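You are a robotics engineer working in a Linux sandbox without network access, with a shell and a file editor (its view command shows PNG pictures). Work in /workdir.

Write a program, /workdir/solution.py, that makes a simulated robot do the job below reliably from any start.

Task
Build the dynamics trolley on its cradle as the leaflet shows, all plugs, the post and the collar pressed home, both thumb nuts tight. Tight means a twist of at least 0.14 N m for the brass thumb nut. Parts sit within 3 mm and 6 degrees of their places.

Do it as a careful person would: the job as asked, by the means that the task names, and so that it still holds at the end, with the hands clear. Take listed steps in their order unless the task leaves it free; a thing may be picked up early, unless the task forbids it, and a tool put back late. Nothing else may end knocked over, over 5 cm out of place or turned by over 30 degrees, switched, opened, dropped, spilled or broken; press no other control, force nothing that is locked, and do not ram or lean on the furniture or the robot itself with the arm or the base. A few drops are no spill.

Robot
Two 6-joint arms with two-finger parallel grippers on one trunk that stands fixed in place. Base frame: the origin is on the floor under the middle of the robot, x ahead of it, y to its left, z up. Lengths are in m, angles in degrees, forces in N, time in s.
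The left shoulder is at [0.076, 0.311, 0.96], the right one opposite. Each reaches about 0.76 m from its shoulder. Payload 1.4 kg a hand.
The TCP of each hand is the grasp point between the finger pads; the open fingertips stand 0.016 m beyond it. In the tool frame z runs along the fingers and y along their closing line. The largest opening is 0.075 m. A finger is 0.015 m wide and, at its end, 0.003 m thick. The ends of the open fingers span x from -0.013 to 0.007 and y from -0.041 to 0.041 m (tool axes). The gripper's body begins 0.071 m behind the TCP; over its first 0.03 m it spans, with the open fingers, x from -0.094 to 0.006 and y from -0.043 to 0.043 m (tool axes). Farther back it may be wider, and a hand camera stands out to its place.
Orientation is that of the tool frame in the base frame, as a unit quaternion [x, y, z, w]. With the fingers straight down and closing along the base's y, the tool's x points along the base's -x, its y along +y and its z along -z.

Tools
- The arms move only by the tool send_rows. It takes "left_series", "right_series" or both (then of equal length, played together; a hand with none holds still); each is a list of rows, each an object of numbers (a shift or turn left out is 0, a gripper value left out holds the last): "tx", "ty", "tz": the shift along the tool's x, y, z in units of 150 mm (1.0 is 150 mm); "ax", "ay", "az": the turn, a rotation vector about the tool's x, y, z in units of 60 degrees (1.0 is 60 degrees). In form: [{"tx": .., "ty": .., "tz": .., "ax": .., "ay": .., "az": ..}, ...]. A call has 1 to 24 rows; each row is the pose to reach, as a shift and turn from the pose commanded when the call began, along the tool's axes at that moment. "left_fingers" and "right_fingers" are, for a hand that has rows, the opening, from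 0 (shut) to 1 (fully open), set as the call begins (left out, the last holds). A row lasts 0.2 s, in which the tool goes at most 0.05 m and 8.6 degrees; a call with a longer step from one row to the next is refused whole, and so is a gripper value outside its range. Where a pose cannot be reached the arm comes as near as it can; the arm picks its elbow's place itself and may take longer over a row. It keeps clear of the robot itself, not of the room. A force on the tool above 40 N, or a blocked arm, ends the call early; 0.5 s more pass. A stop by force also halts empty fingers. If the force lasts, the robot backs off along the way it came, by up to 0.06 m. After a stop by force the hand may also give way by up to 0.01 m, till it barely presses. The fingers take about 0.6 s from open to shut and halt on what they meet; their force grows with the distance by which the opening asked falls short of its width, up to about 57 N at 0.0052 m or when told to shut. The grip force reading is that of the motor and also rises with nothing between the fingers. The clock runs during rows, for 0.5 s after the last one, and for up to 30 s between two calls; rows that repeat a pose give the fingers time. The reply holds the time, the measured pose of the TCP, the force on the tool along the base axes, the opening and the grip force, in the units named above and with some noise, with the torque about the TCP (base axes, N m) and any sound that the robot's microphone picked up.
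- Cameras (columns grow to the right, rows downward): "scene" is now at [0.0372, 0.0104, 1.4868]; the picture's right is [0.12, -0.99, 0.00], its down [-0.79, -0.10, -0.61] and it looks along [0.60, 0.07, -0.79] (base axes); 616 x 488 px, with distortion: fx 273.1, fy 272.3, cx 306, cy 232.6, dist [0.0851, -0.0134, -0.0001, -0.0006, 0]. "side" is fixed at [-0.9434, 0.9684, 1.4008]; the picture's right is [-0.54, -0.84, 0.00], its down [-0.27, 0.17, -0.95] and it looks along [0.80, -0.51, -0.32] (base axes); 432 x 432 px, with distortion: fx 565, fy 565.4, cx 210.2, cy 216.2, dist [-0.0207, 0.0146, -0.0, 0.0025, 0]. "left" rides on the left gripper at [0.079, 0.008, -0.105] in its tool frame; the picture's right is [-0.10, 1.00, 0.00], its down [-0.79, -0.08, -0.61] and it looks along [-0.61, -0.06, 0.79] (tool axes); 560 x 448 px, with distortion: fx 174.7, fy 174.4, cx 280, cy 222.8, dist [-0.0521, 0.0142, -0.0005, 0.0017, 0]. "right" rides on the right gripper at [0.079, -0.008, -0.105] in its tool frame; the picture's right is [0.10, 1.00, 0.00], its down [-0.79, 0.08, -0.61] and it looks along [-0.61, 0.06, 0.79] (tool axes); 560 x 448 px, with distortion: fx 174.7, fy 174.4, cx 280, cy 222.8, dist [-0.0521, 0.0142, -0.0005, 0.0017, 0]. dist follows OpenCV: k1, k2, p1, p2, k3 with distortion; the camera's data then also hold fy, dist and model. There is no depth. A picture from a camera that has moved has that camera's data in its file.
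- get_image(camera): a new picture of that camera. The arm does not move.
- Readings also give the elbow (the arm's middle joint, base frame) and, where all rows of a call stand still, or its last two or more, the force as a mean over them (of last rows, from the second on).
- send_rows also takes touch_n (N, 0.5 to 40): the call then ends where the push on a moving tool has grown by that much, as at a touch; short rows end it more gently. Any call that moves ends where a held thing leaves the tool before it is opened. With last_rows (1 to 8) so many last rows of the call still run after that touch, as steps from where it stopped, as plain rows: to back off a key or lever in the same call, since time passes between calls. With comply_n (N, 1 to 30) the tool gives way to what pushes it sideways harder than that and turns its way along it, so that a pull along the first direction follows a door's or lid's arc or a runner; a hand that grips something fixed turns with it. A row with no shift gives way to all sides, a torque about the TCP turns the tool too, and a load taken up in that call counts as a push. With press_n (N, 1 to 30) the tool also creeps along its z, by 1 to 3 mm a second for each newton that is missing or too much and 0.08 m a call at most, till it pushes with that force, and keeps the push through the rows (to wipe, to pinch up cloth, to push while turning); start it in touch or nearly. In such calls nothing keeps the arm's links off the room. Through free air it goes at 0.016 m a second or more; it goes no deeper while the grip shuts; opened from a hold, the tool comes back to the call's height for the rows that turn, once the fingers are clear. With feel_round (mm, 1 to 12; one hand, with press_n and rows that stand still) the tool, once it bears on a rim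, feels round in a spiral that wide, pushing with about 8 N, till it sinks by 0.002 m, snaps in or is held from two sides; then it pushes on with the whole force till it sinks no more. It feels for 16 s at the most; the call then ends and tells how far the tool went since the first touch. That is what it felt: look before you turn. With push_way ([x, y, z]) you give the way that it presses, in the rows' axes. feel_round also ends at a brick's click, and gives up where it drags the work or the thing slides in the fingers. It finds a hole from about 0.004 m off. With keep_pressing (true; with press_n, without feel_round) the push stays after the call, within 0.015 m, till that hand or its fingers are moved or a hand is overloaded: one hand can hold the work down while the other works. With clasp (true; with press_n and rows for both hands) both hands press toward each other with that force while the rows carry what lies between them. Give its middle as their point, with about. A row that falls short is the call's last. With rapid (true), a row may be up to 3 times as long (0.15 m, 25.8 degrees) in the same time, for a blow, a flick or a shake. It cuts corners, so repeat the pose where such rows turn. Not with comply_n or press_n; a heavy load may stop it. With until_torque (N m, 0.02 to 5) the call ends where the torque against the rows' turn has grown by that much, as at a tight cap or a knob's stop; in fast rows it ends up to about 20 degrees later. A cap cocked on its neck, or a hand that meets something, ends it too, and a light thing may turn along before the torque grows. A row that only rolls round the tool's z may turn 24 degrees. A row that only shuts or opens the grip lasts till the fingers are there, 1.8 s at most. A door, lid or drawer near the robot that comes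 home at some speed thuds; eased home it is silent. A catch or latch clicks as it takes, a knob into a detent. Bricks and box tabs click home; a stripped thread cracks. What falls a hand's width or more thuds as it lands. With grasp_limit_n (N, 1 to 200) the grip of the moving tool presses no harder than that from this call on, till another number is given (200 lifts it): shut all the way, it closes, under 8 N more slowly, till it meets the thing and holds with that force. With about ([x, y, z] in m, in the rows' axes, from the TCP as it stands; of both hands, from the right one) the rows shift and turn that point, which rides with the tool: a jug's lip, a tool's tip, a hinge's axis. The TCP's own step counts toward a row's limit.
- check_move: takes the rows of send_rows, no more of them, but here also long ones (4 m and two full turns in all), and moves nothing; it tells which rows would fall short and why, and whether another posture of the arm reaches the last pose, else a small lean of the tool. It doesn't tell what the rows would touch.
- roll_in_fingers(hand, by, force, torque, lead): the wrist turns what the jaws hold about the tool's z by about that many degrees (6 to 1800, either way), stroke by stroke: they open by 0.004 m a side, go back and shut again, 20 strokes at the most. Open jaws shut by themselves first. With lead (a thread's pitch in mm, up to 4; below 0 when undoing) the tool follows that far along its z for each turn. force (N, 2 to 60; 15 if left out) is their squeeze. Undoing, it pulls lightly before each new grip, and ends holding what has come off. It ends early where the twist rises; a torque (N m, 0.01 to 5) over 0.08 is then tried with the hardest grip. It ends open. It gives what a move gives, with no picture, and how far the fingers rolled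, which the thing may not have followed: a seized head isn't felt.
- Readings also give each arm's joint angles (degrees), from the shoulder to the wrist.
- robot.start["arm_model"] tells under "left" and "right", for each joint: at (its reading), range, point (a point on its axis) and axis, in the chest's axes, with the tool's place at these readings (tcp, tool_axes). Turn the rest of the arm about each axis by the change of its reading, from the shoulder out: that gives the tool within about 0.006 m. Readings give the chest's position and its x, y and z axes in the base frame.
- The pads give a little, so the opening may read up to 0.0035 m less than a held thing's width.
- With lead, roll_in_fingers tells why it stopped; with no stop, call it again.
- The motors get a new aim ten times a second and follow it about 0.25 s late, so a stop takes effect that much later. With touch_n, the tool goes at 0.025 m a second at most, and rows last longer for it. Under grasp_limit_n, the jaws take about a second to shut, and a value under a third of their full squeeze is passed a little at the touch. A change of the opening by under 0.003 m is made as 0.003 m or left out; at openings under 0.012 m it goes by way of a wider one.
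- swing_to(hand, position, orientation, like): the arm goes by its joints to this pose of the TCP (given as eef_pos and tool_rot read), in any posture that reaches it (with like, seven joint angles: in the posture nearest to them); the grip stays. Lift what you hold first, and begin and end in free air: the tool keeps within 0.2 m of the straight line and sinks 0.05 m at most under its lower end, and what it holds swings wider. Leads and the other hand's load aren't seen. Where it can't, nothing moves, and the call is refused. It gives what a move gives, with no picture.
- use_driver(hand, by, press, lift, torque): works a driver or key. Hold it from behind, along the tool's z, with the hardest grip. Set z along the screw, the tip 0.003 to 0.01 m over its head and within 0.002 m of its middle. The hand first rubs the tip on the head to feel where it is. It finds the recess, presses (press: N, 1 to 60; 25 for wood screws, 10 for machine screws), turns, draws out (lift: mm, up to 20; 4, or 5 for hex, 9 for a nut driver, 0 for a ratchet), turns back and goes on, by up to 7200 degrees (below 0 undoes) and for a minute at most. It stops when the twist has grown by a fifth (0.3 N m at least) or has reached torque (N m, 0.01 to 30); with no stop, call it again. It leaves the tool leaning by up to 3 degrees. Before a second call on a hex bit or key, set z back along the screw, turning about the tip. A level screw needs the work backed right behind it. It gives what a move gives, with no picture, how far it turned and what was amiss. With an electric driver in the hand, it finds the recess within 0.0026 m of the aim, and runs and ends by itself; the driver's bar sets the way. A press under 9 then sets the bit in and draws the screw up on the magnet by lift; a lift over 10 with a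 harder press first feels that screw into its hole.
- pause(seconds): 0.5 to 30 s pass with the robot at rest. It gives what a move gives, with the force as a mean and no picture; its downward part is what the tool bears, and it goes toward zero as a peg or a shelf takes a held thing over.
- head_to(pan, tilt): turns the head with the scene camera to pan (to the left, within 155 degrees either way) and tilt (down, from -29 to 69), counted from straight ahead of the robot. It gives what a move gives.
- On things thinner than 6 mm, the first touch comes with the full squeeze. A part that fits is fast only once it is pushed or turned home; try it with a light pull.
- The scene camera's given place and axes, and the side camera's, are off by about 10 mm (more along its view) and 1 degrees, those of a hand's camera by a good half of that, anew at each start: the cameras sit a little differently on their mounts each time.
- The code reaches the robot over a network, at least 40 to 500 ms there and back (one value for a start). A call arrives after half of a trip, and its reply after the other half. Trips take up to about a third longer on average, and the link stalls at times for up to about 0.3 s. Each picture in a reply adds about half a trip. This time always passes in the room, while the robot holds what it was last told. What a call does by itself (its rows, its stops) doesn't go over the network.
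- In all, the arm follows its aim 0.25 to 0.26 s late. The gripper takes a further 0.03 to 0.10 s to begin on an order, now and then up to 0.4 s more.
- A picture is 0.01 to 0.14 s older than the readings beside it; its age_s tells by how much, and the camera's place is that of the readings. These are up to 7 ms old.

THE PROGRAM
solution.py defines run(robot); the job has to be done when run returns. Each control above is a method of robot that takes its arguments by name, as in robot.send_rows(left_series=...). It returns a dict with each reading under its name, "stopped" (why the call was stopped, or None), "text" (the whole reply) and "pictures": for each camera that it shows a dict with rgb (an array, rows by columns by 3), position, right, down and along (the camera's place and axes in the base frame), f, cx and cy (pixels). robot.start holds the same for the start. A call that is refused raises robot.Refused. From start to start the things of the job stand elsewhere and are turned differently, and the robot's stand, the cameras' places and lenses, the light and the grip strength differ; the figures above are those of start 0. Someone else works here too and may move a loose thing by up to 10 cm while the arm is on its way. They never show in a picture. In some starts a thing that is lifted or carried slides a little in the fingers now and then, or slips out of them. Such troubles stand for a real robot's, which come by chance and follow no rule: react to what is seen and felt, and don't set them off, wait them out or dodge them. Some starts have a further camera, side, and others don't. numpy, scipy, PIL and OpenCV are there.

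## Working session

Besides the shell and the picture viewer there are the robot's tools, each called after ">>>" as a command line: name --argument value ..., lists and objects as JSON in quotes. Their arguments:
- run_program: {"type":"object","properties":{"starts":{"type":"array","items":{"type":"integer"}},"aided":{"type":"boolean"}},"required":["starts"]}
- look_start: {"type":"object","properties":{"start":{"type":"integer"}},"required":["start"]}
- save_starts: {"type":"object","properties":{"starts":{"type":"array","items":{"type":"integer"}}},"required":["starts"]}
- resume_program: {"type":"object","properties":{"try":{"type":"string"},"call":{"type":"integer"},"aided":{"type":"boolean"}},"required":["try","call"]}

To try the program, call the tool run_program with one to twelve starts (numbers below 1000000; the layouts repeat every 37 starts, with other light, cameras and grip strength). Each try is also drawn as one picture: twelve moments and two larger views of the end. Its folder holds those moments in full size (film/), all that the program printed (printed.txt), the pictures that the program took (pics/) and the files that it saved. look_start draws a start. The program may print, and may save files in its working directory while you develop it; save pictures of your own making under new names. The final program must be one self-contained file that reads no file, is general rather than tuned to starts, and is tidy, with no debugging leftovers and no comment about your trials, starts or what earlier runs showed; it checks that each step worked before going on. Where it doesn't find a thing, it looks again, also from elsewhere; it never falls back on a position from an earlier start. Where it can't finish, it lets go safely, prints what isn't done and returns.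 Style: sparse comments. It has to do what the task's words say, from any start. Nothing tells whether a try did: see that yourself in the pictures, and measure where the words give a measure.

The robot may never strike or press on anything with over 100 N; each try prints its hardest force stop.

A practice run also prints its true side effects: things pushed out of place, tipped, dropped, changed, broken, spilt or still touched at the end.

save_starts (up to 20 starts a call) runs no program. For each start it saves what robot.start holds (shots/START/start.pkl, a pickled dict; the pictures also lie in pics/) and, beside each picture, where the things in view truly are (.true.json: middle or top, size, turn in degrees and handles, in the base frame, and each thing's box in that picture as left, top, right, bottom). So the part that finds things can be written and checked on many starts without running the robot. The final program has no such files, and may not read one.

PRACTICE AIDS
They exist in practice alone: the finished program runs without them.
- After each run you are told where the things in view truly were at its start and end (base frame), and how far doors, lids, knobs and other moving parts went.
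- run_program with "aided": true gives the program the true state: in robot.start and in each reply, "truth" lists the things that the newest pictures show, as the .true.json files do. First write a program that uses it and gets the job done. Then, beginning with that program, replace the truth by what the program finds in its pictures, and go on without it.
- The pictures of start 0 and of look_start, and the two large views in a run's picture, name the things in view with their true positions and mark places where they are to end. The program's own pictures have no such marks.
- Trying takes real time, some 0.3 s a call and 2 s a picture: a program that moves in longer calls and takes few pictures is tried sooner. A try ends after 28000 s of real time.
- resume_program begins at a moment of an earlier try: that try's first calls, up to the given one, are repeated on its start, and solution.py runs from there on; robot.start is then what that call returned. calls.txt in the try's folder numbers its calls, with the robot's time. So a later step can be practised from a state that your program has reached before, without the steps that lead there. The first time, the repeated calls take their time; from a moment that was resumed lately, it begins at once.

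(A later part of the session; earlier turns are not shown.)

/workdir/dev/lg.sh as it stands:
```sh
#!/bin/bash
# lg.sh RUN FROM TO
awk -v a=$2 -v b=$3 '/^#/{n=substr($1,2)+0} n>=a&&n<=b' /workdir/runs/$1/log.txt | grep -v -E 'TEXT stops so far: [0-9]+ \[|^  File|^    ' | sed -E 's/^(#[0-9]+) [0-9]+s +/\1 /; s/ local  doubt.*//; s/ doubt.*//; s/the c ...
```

```bash
cd /workdir; d=$(ls runs | tail -1); bash dev/lg.sh $d 0 9999 | cut -c1-200
```

```text
#335 BEDDED False [2.8 -6.0 6.6][-1.3 1.5 3.9] 0.57
#338 BEDDED False [-1.1 -3.5 2.5][-0.8 2.2 3.6] 0.57
#338 SHIFT CHASSIS
#342 look l cradle 0.47 keeper 0.74
#345 look l cradle 0.54 keeper 0.70
#352 closed 14.8/6.0 [-0.7 -1.8 -0.7][0.2 -0.2 0.2]
#352 TROUBLE Trouble the left fingers missed the stud shut48<close_on76<take_knob131<shift_chassis139<bed_chassis159<<lambda>10
Bedding the chassis, attempt 1: the left fingers missed the stud.
#357 BEDDED False [-0.5 -3.2 4.2][-1.7 1.1 3.8] 0.65
#359 BEDDED False [-0.6 -7.5 4.3][-2.0 1.0 4.8] 0.59
#359 SHIFT CHASSIS
#361 look l cradle 0.30 keeper 0.73
#364 look l cradle 0.32 keeper 0.70
#371 settle 1.62 in 4
#375 closed 14.8/6.0 [-1.1 0.2 0.5][-0.2 -0.8 0.2]
#375 TROUBLE Trouble the left fingers missed the stud shut48<close_on76<take_knob131<shift_chassis139<bed_chassis159<<lambda>10
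Bedding the chassis, attempt 2: the left fingers missed the stud.
#380 BEDDED False [-0.9 -3.7 3.9][-1.7 1.2 4.0] 0.64
#382 BEDDED False [-1.1 -7.6 4.5][-2.2 1.1 4.7] 0.59
#382 SHIFT CHASSIS
#384 look l cradle 0.30 keeper 0.74
#387 look l cradle 0.33 keeper 0.71
#395 closed 14.8/6.0 [-0.9 -1.4 -0.1][0 -0.2 0.1]
#395 TROUBLE Trouble the left fingers missed the stud shut48<close_on76<take_knob131<shift_chassis139<bed_chassis159<<lambda>10
Bedding the chassis, attempt 3: the left fingers missed the stud.
#399 [{'name': 'ballast block', 'centre': [0.582, 0.0, 0.792], 'size': [0.06, 0.03, 0.02], 'yaw': -85.0, 'tilt': 2, 'foot_top_z': [0.781, 0.803]}, {'name': 'trolley deck'
#400 END
```

```bash
cd /workdir && wc -l src/*.py && grep -n "stud" src/*.py | head -60
```

```text
   219 src/a_geom.py
   187 src/b_models.py
   190 src/c_view.py
    71 src/d_chain.py
   176 src/e_belief.py
   137 src/f_hand.py
   266 src/g_cell.py
   449 src/h_find.py
   207 src/i_plan.py
   705 src/j_build.py
    91 src/k_turn.py
   173 src/l_run.py
  2871 total
src/b_models.py:159:        'stud': Kind([rod(2, (0, 0), (0, 17), 2.5, STEEL, drawn=False)], [(at(z=9), (0, 3, 8), 'y')], 24, shows=-1),
src/h_find.py:22:        self.studs = [self.add('stud', self.kinds['stud'].shape, self.chassis, at(52 * s, 0, 65)) for s in BOTH]
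src/h_find.py:23:        for knob in [self.knob] + self.studs:
src/j_build.py:135:        """Draws the chassis toward its place by a stud or a nut, till the cradle's stops catch it."""
src/j_build.py:137:        knobs = [part for part in self.parts if part.name == 'nut' and part.seated] or self.studs
src/j_build.py:207:    def study(self, eyes, part, *others, trust=1):
src/j_build.py:214:            return self.study_post(eyes, part, trust)
src/j_build.py:225:    def study_post(self, eyes, post, trust):
src/j_build.py:257:        self.study([giver, taker], part, *self.on_table(), *self.hands)
src/j_build.py:261:        self.study([giver, taker], part, *self.on_table(), *self.hands)
src/j_build.py:269:        self.study([taker, giver], part)
src/j_build.py:358:        self.study(eyes, part)
src/j_build.py:398:        self.study(eyes, part, *self.family(self.cradle))
src/j_build.py:455:        self.study(eyes, part, *self.family(self.cradle), trust=trust)
src/j_build.py:594:            self.study(eyes, card, *self.family(self.cradle))
src/j_build.py:614:            self.study([hand], part, *self.family(self.cradle))
```

>>> save_starts --starts '[0]'

```text
shots/0: start.pkl, pics/000_scene.true.json, pics/000_right.true.json, pics/000_left.true.json, pics/000_side.true.json
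```

```bash
cd /workdir && cat src/b_models.py && sed -n 1,260p src/j_build.py
```

```text
GREY, WOOD, PLATE, BROWN = (140, 140, 129), (164, 129, 86), (60, 60, 60), (112, 76, 46)
BLUE, WHITE, RED, GREEN = (33, 58, 106), (212, 208, 202), (168, 45, 36), (50, 107, 62)
YELLOW, BRASS, BLACK, IRON = (185, 146, 40), (145, 113, 45), (40, 39, 41), (66, 65, 70)
STEEL, ALLOY, FINGER, WALL = (160, 157, 155), (150, 148, 152), (66, 63, 62), (220, 215, 210)
CHROME = (128, 124, 122)
BOTH = (-1, 1)
TABLE = 740.0


def pins(*places):
    return [rod(2, place, span, 2, (124, 123, 121), tip, shade=0.12, glint=0.75)
            for place in places for span, tip in (((-7, 0), 2), ((-7, -10), 0.7))]


def room_shapes(x, y):
    """The table top and what stands around it, for a cradle at x, y."""
    top = box((x - 243, x + 555), (y - 733, y + 800), (-30, 0), GREY, drawn=False)
    others = [box((-400, 163), 420, (600, 885), (70, 68, 70), drawn=False),
              box((-500, 2500), 2500, (-10, 0), (80, 80, 82), drawn=False),
              box((x + 560, x + 570), 2500, (0, 2500), WALL, drawn=False),
              box((-500, 1300), (y - 745, y - 733), (0, 2500), WALL, drawn=False),
              box((-500, 1300), (2000, 2010), (0, 2500), WALL, drawn=False),
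              Solid([(x + d, y + s * 270, TABLE + z) for d, z in ((165, 0), (330, 0), (230, 260), (330, 260)) for s in BOTH],
                    (215, 208, 195), drawn=False),
              box((x + 25, x + 285), (y + 495, y + 780), (TABLE, TABLE + 50), None)]
    return Shape(top), Shape(*others)


def cradle_shape():
    solids = [box(147.7, 58.5, (0, 15.5), PLATE), box(130, 24.6, (15.5, 35.1), BROWN)]
    for s in BOTH:
        solids.append(box((s * 130.5, s * 138.7), 24.6, (15.5, 39.2), BROWN))
        solids += [box((s * 37.5, s * 52.6), (t * 29.5, t * 36.5), (15.5, 39.2), BROWN) for t in BOTH]
    return Shape(*solids)


def chassis_shape():
    solids = [box(130, 29, (35.1, 38.8), BLUE)]
    for s, end, shade in ((-1, WHITE, (85, 82, 76)), (1, RED, (75, 12, 12))):
        solids += [box((s * 110, s * 130), 29, (38.8, 50.7), end), box(84.6, (s * 24.1, s * 29), (38.8, 50.7), BLUE),
                   rod(2, (s * 52, 0), (38.8, 65), 8, BLUE), rod(2, (s * 52, 0), (65, 82.7), 3, STEEL),
                   box((s * 31, s * 33.3), 17.8, (38.8, 47), BLUE, drawn=False)]
        for t in BOTH:
            x, wall = s * 88 + t * 12.5, (t * 24.1, t * 29)
            solids += [box((x - 7.2, x + 7.2), 8.6, (38.8, 49.2), BLUE), hole(x, 0, 49.2, 2.7, (8, 13, 26)),
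                       hole(s * 120, t * 9, 50.7, 2.7, shade), box((s * 91.4, s * 110), wall, (38.8, 50.7), BLUE),
                       box((s * 84.6, s * 91.4), wall, (38.8, 43.7), (185, 182, 176)),
                       box((s * 13, s * 31), (t * 15.6, t * 17.8), (38.8, 47), BLUE, drawn=False)]
    return Shape(*solids)


@functools.lru_cache(64)
def hand_shape(hand, opening):
    """The gripper in its tool frame, with its camera and wrist."""
    levels = [(16, 5.8, -4.7, -0.25, 2.4), (6, 6.2, -15.6, -0.05, 3.9), (-4, 5, -23.7, 0.2, 6.5),
              (-16, 6.5, -35.4, 1.1, 8.6), (-30, 6, -47, 1.7, 15), (-50, 6.5, -80, 2, 28)]
    side = 7.8 if hand == 'left' else -7.8
    solids = [box((-94, 7), 44, (-102, -57), None), rod(2, (-44, 0), (-205, -102), 33, None),
              box((-12, 74), (side - 5, side + 5), (-120, -109), None),
              box((73, 100), (side - 13, side + 13), (-129, -106), None)]
    for s in BOTH:
        rings = [[(x, s * (opening / 2 + y), z) for x, y in ((front, face), (front, out), (back, face), (back, 0.4 * face + 0.6 * out))]
                 for z, front, back, face, out in levels]
        solids += [Solid(rings[k] + rings[k + 1], FINGER, drawn=k < 4) for k in range(5)]
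        solids.append(box((-92, 7), (s * (opening / 2 + 2), s * (opening / 2 + 29)), (-70, -50), None))
    return Shape(*solids)


@functools.lru_cache(None)
def hand_skin(hand, fine):
    """Points on the shut gripper, and the side to which each goes as it opens."""
    shape = hand_shape(hand, 20)
    frame, fingers = Shape(*shape.solids[:4]), Shape(*shape.solids[4:])
    if fine:
        tips, rest = fingers.skin(2.5), fingers.skin(6)
        points = [frame.skin(11), tips[tips[:, 2] > -6], rest[rest[:, 2] <= -6]]
    else:
        corners = np.unique(fingers.corners, axis=0)
        points = [Shape(shape.solids[0], shape.solids[3]).corners, corners[np.isin(corners[:, 2], (16, 6, -16, -50))]]
    side = np.r_[np.zeros(len(points[0])), np.sign(np.vstack(points[1:])[:, 1])][:, None] * EY
    return np.vstack(points) - 10 * side, side


def hand_points(hand, opening, fine=True):
    points, side = hand_skin(hand, fine)
    return points + side * np.asarray(opening)[..., None, None] / 2


class Kind:
    """A sort of part. holds: (pose, half sizes, axes along which the fingers may close).

    turns: how many turns about z leave it unchanged. weight is in N. shows: the least score that it has in a picture.
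    corner: the slopes along x and y with which it is lowered. poke: the opening of fingers that press on its top.
    falls: the height over its seat from which it slides home by itself. play: how far off its seat it still goes in.
    row: half the span of a plug's pins along x and y. spared: further room that the fingers keep out of.
    """

    def __init__(self, solids, holds, turns, pressed=False, play=0.6, weight=0.15, flips=False, shows=0.25,
                 corner=(0, 0), poke=0, falls=2, thin=False, row=np.inf, spared=()):
        self.shape, self.bulk = Shape(*solids), Shape(*solids, *spared)
        self.holds, self.pressed, self.play, self.weight, self.falls = holds, pressed, play, weight, falls
        self.round, self.flips, self.shows, self.thin, self.row = turns > 2, flips, shows, thin, row
        self.plug = pressed and not self.round
        self.same = np.array([turn(EZ, 360 * k / turns) @ turn(EX, 180 * f) for f in range(1 + flips) for k in range(turns)])
        self.colour, self.corner, self.poke = solids[0].colour, np.r_[corner, 0], poke

    def rocked(self, x, y):
        """The turn that takes the corner on those sides down."""
        return step(np.r_[0, 0, 0, np.cross(EZ, self.corner * (x, y, 0))])

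    def grips(self):
        return make_grips(self)


def disc(radius, height, bore, colour, shade, **kw):
    solids = [rod(2, (0, 0), (0, height), radius, colour), hole(0, 0, height, bore, shade)]
    return Kind(solids, [(at(z=height / 2), (0, radius, height / 2), 'y')], 24, **kw)


def make_kinds():
    plug = pins((0, -9), (0, 9))
    block = [(at(0, y, 8.8), (8.7, 7.7, 8.8), 'x') for y in (-8, 8)] + [(at(z=8.8), (8.7, 15.7, 8.8), 'xy')]
    wheels = [rod(2, (0, 0), (-36.5, 36.5), 2.4, (135, 130, 128))]
    for s in BOTH:
        wheels += [rod(2, (0, 0), (s * 36.5, s * 43.8), 23, BLACK), rod(2, (0, 0), (s * 36.4, s * 43.9), 19.8, (190, 183, 172)),
                   rod(2, (0, 0), (s * 31, s * 36.5), 5, (180, 173, 162), drawn=False)]
    deck = [box(105, 27, (0, 6.2), ALLOY, shade=0.3), rod(2, (0, 0), (6.2, 13.8), 12.8, BLACK), hole(0, 0, 13.8, 4, (12, 12, 12)),
            box((-100, -80), 20, (6.2, 11), GREEN)]
    for s in BOTH:
        deck += [hole(s * 52, 0, 6.2, 3.3, (60, 55, 52)), hole(-90, s * 9, 11, 2.5, (18, 50, 25))]
    boss = [(turn(EZ, yaw) @ at(z=10), (12.8, 0, 3.8), 'x') for yaw in range(-60, 61, 15)]
    ring = rod(2, (-18, 0), (7.9, 10.1), 8, None)
    return {
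        'wheel set': Kind(wheels, [(at(z=16.5), (0, 2.4, 8), 'y'), (at(z=40.1), (0, 23, 3.6), 'y'),
                                   (at(15, 0, 40.1), (7, 10, 3.7), 'z')], 24, weight=0.4, flips=True),
        'ballast': Kind([box(30, 15, (0, 20), IRON)], [(at(z=10), (30, 15, 10), 'xy')], 2, weight=2.6, corner=(0.05, 0.1)),
        'keeper': Kind([box(19.8, 8.6, (0, 14), YELLOW)] + pins((-12.5, 0), (12.5, 0)),
                       [(at(z=7), (19.8, 8.6, 7), 'xyz'), (at(11, 0, 7), (8.8, 8.6, 7), 'y')], 2, True, 0.75, row=(12.5, 0)),
        'tow eye': Kind([box(8.7, 15.7, (0, 17.6), WHITE, shade=0.3), ring] + plug, block, 1, True, 0.75, row=(0, 9),
                        spared=[rod(2, (-18, 0), (7, 11), 8.8, None)]),
        'buffer': Kind([box(8.7, 15.7, (0, 17.6), RED), rod(0, (0, 9), (8.7, 18), 3.8, STEEL),
                        rod(0, (0, 9), (18, 27.3), 7.8, BLACK)] + plug, block, 1, True, 0.75, row=(0, 9)),
        'deck': Kind(deck, [(at(z=3.1), (15, 27, 3.1), 'y'), *boss], 1, weight=1.5),
        'nut': Kind([rod(2, (0, 0), (4, 14), 10.8, BRASS), rod(2, (0, 0), (0, 4), 7, BRASS), hole(0, 0, 14, 3.2, (45, 30, 10))],
                    [(at(z=9), (0, 10.5, 5), 'y')], 24),
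        'post': Kind([rod(2, (0, 0), (0, 46), 5.6, CHROME, shiny=True), rod(2, (0, 0), (-13, 0), 3.8, CHROME, shiny=True, shade=0.25)],
                     [(at(z=30), (0, 5.6, 15), 'y')], 24, True, shows=-1),
        'brass mass': disc(24, 7, 6.5, BRASS, (110, 85, 55), weight=1, falls=10),
        'red mass': disc(24, 11, 6.5, RED, (80, 25, 20), weight=1, falls=10),
        'clip': Kind([box(9.6, 13.8, (0, 15.4), GREEN), box(14.8, 7, (12, 31.8), GREEN)] + plug,
                     [(at(z=23), (14.8, 7, 8.8), 'xy'), (at(z=7.5), (9.6, 13.8, 7.5), 'xy')], 2, True, 0.75, row=(0, 9),
                     spared=[box(9.6, 13.8, (15, 18), None), box(14.8, 9, (10, 18), None)]),
        'collar': disc(12, 14, 6.4, (52, 51, 54), (20, 18, 17), pressed=True, poke=15),
        'card': Kind([box(45, 1, (0, 25.8), BLACK)] + [box((s * 20.2, s * 45), 1, (25.8, 55), BLACK) for s in BOTH],
                     [(at(32.6, 0, 42), (12.4, 1, 13), 'y'), (at(z=19), (18, 1, 6.8), 'y')], 2, falls=8, thin=True),
        'stand': Kind([rod(2, (0, 0), span, radius, WOOD, drawn=False) for span, radius in (((0, 10), 12), ((10, 16), 4.7))],
                      [(at(z=5), (0, 12, 5), 'y')], 24, shows=-1),
        'stud': Kind([rod(2, (0, 0), (0, 17), 2.5, STEEL, drawn=False)], [(at(z=9), (0, 3, 8), 'y')], 24, shows=-1),
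    }


ON_ITS_WHEELS = turn(EX, 90)
BOARD = box(125, 140, (0, 22), WOOD)
BOARDS = [
    ([box((s * 60, s * 85), (76, 124), (22, 32), WOOD, drawn=False) for s in BOTH]
     + [hole(83 + s * 12.5, y, 22, 3.3, (55, 38, 20)) for s in BOTH for y in (-105, -45)],
     [('deck', at(0, 100, 32)), ('ballast', at(-60, 35, 22)), ('wheel set', at(-76, -75, 45) @ ON_ITS_WHEELS),
      ('wheel set', at(2, -75, 45) @ ON_ITS_WHEELS), ('keeper', at(83, -45, 22)), ('keeper', at(83, -105, 22))]),
    ([box(30, (110 + s * 1.5, 110 + s * 9), (22, 34), (160, 120, 78)) for s in BOTH],
     [('card', at(0, 110, 22)), ('clip', at(-85, 45, 22)), ('tow eye', at(-5, 45, 22)), ('buffer', at(65, 45, 22)),
      ('brass mass', at(-80, -25, 32)), ('brass mass', at(0, -25, 32)), ('red mass', at(80, -25, 32)),
      ('nut', at(-85, -100, 22)), ('nut', at(-20, -100, 22)), ('collar', at(35, -100, 22)), ('post', at(85, -100, 22))]),
]
# The leaflet's steps: the part, what carries it, its place there, and its way from the first touch to that place.
STEPS = [
    ('wheel set', 'chassis', at(88, 0, 46.2) @ ON_ITS_WHEELS, 8), ('wheel set', 'chassis', at(-88, 0, 46.2) @ ON_ITS_WHEELS, 8),
    ('ballast', 'chassis', at(0, 0, 38.8), 8),
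    ('keeper', 'chassis', at(88, 0, 49.2), 10), ('keeper', 'chassis', at(-88, 0, 49.2), 10),
    ('tow eye', 'chassis', at(-120, 0, 50.7), 10), ('buffer', 'chassis', at(120, 0, 50.7), 10),
    ('deck', 'chassis', at(0, 0, 65), 17.7),
    ('nut', 'chassis', at(-52, 0, 77), 5.8), ('nut', 'chassis', at(52, 0, 77), 5.8),
    ('post', 'deck', at(0, 0, 13.8), 13),
    ('brass mass', 'deck', at(0, 0, 13.8), 46), ('brass mass', 'deck', at(0, 0, 20.8), 39), ('red mass', 'deck', at(0, 0, 27.8), 32),
    ('clip', 'deck', at(-90, 0, 11), 10), ('collar', 'deck', at(0, 0, 38.8), 21),
    ('card', 'clip', at(0, 0, 15.4), 16.4),
]
class Handler(Planner):
    """Picks parts up, passes them on and lays them down."""

    def holder(self, part):
        return part.parent if part.parent in self.hands else None

    def grip_on(self, part):
        hand = part.parent
        return Grip(hand, inv(part.local), hand.width)

    def way_out(self, hand, tool, width, plays=(PLAY, PLAY + 4, PLAY + 10)):
        """An opening, and the direction in which the open fingers get clear most freely."""
        options, back = [], -tool[:3, 2]
        inward = unit((hand.chain.points[0] - tool[:3, 3]) * (1, 1, 0))
        for play, way in itertools.product(plays, unit(np.array([EZ, EZ + back, back, back + 0.6 * inward]))):
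            opening = min(max(width + play, 13), 75)
            tools = np.array([at(*way * d) @ tool for d in range(0, 46, 5)])
            gaps = self.gaps(tools, hand_points(hand.name, opening), 7)
            options.append((gaps.min() + 0.5 * gaps.mean() + 0.3 * min(hand.room(tools).min(), 8), opening, way))
        return max(options, key=lambda option: option[0])[1:]

    def let_go(self, hand):
        hand.held = None
        width = max(hand.width, hand.opening - PLAY)
        opening, way = self.way_out(hand, hand.pose, width, (PLAY - 3, PLAY, PLAY + 4, PLAY + 10))
        self.relax(hand, opening)
        if hand.opening < opening - 0.7:
            self.relax(hand)
        # Fingers that have spread against something would take it along.
        if width + 4 < hand.opening < opening - 0.7:
            self.relax(hand, min(hand.opening - 2, opening - 3.2))
        self.slide(hand, at(*way * 40) @ hand.pose, 8)

    def back_off(self, hand, part):
        """Leaves a part to the other hand."""
        hand.held = None
        self.relax(hand, max(hand.width + PLAY, hand.opening, 13))
        self.slide(hand, hand.pose @ at(z=-35 - stand_off(part, Grip(hand, inv(part.pose) @ hand.pose, 0))), 8)

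    def shut(self, hand, part, width, squeeze):
        self.relax(hand, 0, grasp_limit_n=squeeze)
        hand.width, hand.emptied = width, False
        for _ in range(3):
            if hand.opening > width + 1:
                self.relax(hand)
        if not self.grips_something(hand) or hand.opening > width + 2:
            part.missed.append(part.middle)
            raise Trouble(f'the {hand.name} fingers missed the {part.name}')

    @staticmethod
    def grips_something(hand):
        return hand.opening > hand.width - 4.5 and not (hand.emptied and hand.opening < 3)

    def check_hold(self, part):
        if not self.grips_something(self.holder(part)):
            raise Trouble(f'the {part.name} slipped out')

    def advance(self, part, grip, way, distance):
        """Lines the open fingers up with a part, and goes along the way to that distance from the grip."""
        hand, tool, slack = grip.hand, part.pose @ grip.pose, 2.5 if distance else 1.2
        near = at(*way * ((hand.pose - tool)[:3, 3] @ way)) @ tool
        self.settle(hand, near, apply(near, (0, 0, 12)), spread((slack, slack, 2 * slack), 1.25 * slack), 3)
        self.slide(hand, at(*way * distance) @ tool, 6, free=False)

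    def close_on(self, part, grip, way):
        hand, tool = grip.hand, part.pose @ grip.pose
        part.failed.append(grip.pose)
        self.advance(part, grip, way, 0)
        for slack in (spread((0.9, 0.9, 0.8), 1.5), spread(2.2, 3.5)):
            if self.settle(hand, tool, apply(tool, (0, 0, 12)), slack, 4) * slack[0] > 2.2:
                self.relax(hand)
            if np.abs((tool - hand.pose) @ (0, 0, 12, 1)).max() < 3.4 and angle(tool, hand.pose) < 6:
                break
        else:
            raise Trouble(f'the {hand.name} fingers do not get to the {part.name}')
        self.shut(hand, part, grip.width, 200)
        part.failed.pop()
        hand.held = part

    def approach(self, part, grip):
        """Brings the open fingers close to a part that stands still and makes sure that it is there; returns their way out."""
        hand, tool = grip.hand, part.pose @ grip.pose
        opening, way = self.way_out(hand, tool, grip.width)
        near = min(stand_off(part, grip, way @ tool[:3, :3]), 38)
        self.travel(hand, at(*way * (near + 25)) @ tool, opening)
        score = self.look(hand, *self.surroundings(part), part).get(part, 0)
        if score >= part.kind.shows:
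            self.advance(part, grip, way, near)
            if self.look(hand, *self.surroundings(part), part).get(part, score) > score - 0.45:
                return way
        raise Trouble(f'the {part.name} is not where it was')

    def grasp(self, part, grip):
        self.close_on(part, grip, self.approach(part, grip))
        part.loosen(spread((0.4, 0.4, 0.1), (0.3, 0.3, 1)))
        self.look(grip.hand, *self.surroundings(part), part)
        part.rested, part.slid = part.pose, False
        part.attach(grip.hand)
        part.loosen(spread(0.25, 0.7))
        self.draw_out(part)
        self.slide(grip.hand, at(z=32) @ grip.hand.pose, 6, free=False)
        self.check_hold(part)
        part.loosen(spread((0.5, 0.1, 0.5), (0.3, 1.5, 0.3)), grip.hand.pose)

    def draw_out(self, part):
        """Lifts a plug that was pressed in vain by a little. If it holds back or the trolley comes along, it is set down again."""
        hand, start, seat = self.holder(part), self.holder(part).pose, part.carrier.pose @ part.place
        if not part.forced or norm((part.pose - seat)[:3, 3]) > 25:
            return
        self.slide(hand, at(z=part.travel + 6) @ start, 4, free=False)
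        saved = self.belief.save()
        self.chassis.loosen(spread((2, 2, 5), (3, 3, 1)))
        self.look(hand, *self.family(self.cradle))
        dragged = (part.carrier.pose @ part.place - seat)[2, 3] > 4
        self.belief.restore(saved)
        part.forced = part.stuck = dragged or (hand.pose - start)[2, 3] < 0.5 * (part.travel + 6)
        if part.stuck:
            self.slide(hand, start, 4, free=False)
            self.chassis.loosen(spread((1.5, 1.5, 1), (0.7, 0.7, 1)))
            raise Trouble(f'the {part.name} is stuck')

    def take_knob(self, knob, way, whim):
        """Takes hold of a round thing so that it can be drawn over that way; returns the hand."""
        hand, (poses, widths, costs, *_) = self.nearest_hands(knob.middle)[0], knob.kind.grips
        stand = Stand(self, hand, knob, knob.pose, poses, widths, 24, 1)
        stand.costs[hand.room(at(*way) @ stand.tools) < 8] = np.inf
        chosen = stand.choice(costs + whim * self.belief.random.random(len(costs)), 1)
        if not chosen:
            raise Trouble(f'no hand gets at the {knob.name}')
        grip = Grip(hand, inv(knob.pose) @ stand.best(chosen[0])[1], widths[chosen[0]])
        self.close_on(knob, grip, self.approach(knob, grip))
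        return hand

    def shift_chassis(self, whim):
        """Draws the chassis toward its place by a stud or a nut, till the cradle's stops catch it."""
        back = self.cradle.pose @ inv(self.chassis.pose)
        knobs = [part for part in self.parts if part.name == 'nut' and part.seated] or self.studs
        way, knob = max((((apply(back, k.middle) - k.middle) * (1, 1, 0), k) for k in knobs), key=lambda option: norm(option[0]))
        hand = self.take_knob(knob, way, whim)
        start = hand.pose
        for size in np.arange(2, 9, 0.5):
            self.push(hand, size * unit(way) - 2 * EZ, hand.pose[:3, 3])
            if (hand.pose - start)[:3, 3] @ unit(way) > norm(way) + 0.8 * size:
                break
        for size in (1.5, 0):
            self.push(hand, -size * EZ, hand.pose[:3, 3])
        self.let_go(hand)
        return hand

    def bed_chassis(self):
        """Sees that no hand has drawn the chassis out of its cradle, and puts it back otherwise."""
        hand = min(self.hands, key=lambda hand: norm(hand.pose[:3, 3] - self.chassis.middle))
        if self.looks_bedded(hand):
            return
        for k in range(6):
            self.view(hand, self.chassis.middle, 200, k % 2)
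            if self.looks_bedded(hand):
                return
            hand = self.shift_chassis(0.3 * k)
        raise Trouble('the chassis does not lie in its cradle')

    def shift_board(self, way, whim):
        """Slides the emptied board over the table by the stand in its middle."""
        hand, board = self.take_knob(self.knob, way, whim), self.knob.parent
        start, lead = hand.pose, 0
        try:
            for _ in range(4):
                self.slide(hand, at(*way + lead) @ start, 6, free=False)
                short = (way - (hand.pose - start)[:3, 3]) * (1, 1, 0)
                if norm(short) < 8:
                    break
                lead = np.clip(lead + short, -40, 40)
            self.relax(hand)
        finally:
            moved = (hand.pose - start)[:3, 3] * (1, 1, 0)
            board.put(self.table, at(*moved) @ board.local, spread((6, 6, 0.2), (0.05, 0.05, 5)))
        self.let_go(hand)
        self.look_over(hand, board)

    def draw_near(self, card, whim):
        """Draws the card's board closer if the arms are too short to take the card by its faces."""
        poses, widths, *_ = card.kind.grips
        middle, inward = card.parent.pose[:3, 3], -card.parent.pose[:3, 1]
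        pulls = [pull for pull in range(20, 140, 10) if (middle + pull * inward)[0] > max(self.table.shape.low[0, 0] + 45, 355)]

        def room(pull):
            stands = [Stand(self, hand, card, at(*pull * inward) @ card.pose, poses, widths, 32, 1) for hand in self.hands]
            return max(stand.room[stand.costs < np.inf].max(initial=0) for stand in stands)

        if pulls and room(0) < 22:
            self.shift_board(next((pull for pull in pulls if room(pull - 8) > 28), pulls[-1]) * inward, whim)

    def put_back(self, attempt=0):
        """Returns the board to where it stood, if it has been drawn closer."""
        board = self.knob.parent

        def way():
            return (self.cradle.pose @ board.place - board.pose)[:3, 3] * (1, 1, 0)

        if board.place is None:
            return
        if norm(way()) > 15:
            self.shift_board(way(), 0.5 * attempt)
        if norm(way()) > 22:
            raise Trouble('the board is not back in its place')

    def study(self, eyes, part, *others, trust=1):
        """Looks at a held part and at other things, and follows the part if it has slid in the fingers."""
        hand = self.holder(part)
        self.check_hold(part)
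        for eye in eyes:
            self.look(eye, *(body for body in others if body is not eye))
        if part.name == 'post' and part.tries % 3 != 2:
            return self.study_post(eyes, part, trust)
        swings = (0.4, 0.5, 0.7) if part.kind.pressed else (0.4, 1.5, 4)
        # Held by its round boss, the deck can also turn between the pads.
        turns = [swing if part.name == 'deck' else (0.2, swing, 0.2) for swing in swings]
        guesses = [(part.local, spread((shift, 0.1, shift), degrees)) for shift, degrees in zip((0.15, 2, 5), turns)]
        if part.kind.shows > 0:
            guesses += [(at(z=10) @ turn(EY, a) @ at(z=-10) @ part.local, spread((4, 0.1, 4), (0.2, 10, 0.2))) for a in (-20, 20, -45, 45)]
        if self.locate(part, eyes, guesses, hand.pose, trust) < 0.15 and len(eyes) > 1 and hand.opening < 3:
            hand.emptied = True
            raise Trouble(f'the {part.name} does not show in the fingers')

    def study_post(self, eyes, post, trust):
        """The post slides along its length. A fit that takes it far aside has mistaken its gleam for its edge."""
        saved, before = self.belief.save(), post.local
        frame = post.parent.pose @ turn(EY, np.degrees(np.arctan2(before[0, 2], before[2, 2])))
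        self.locate(post, eyes, [(before, spread(shift, (0.2, 0.5, 0.2))) for shift in (0.15, (0.4, 0.1, 6))], frame, trust)
        if trust and norm(apply(inv(before) @ post.local, -13 * EZ)[:2]) > 2.2:
            self.belief.restore(saved)

    @staticmethod
    def widest(part, grip):
        """How far the fingers may open to take a part from the other hand."""
        openings = np.clip(grip.width + PLAY + np.array([9, 6, 3, 0]), 13, 75)
        tools = part.pose @ grip.pose @ np.array([[at(z=-z)] for z in range(0, 41, 8)])
        points = apply(tools, hand_points(grip.hand.name, openings))
        gaps = np.min([body.shape.distance(apply(inv(body.pose), points), 4) for body in (part, part.parent)], (0, 1, 3))
        return openings[np.argmax(gaps > gaps[-1] - 0.2)]

    def hand_over(self, part, grip):
        giver, taker = self.holder(part), grip.hand
        for spare in (10, 3):
            pose = self.meeting(part, self.grip_on(part), grip, spare)
            if pose is not None:
                break
        else:
            raise Trouble(f'the hands cannot meet at the {part.name}')
        near, opening = stand_off(part, grip), self.widest(part, grip)
        waiting = grip.pose @ at(z=-25 - near)
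        self.travel(giver, pose @ inv(part.local))
        if self.route(taker, taker.joints(pose @ waiting)) is None:
            self.travel(taker, pose @ waiting, opening)
            self.travel(giver, pose @ inv(part.local), shoo=False)
        self.travel(taker, part.pose @ waiting, opening, shoo=False)
        self.study([giver, taker], part, *self.on_table(), *self.hands)
        if self.hands_gap(self.grip_on(part), grip) < 1:
            raise Trouble(f'the {part.name} has slid in the fingers')
        self.advance(part, grip, -taker.pose[:3, 2], near)
```

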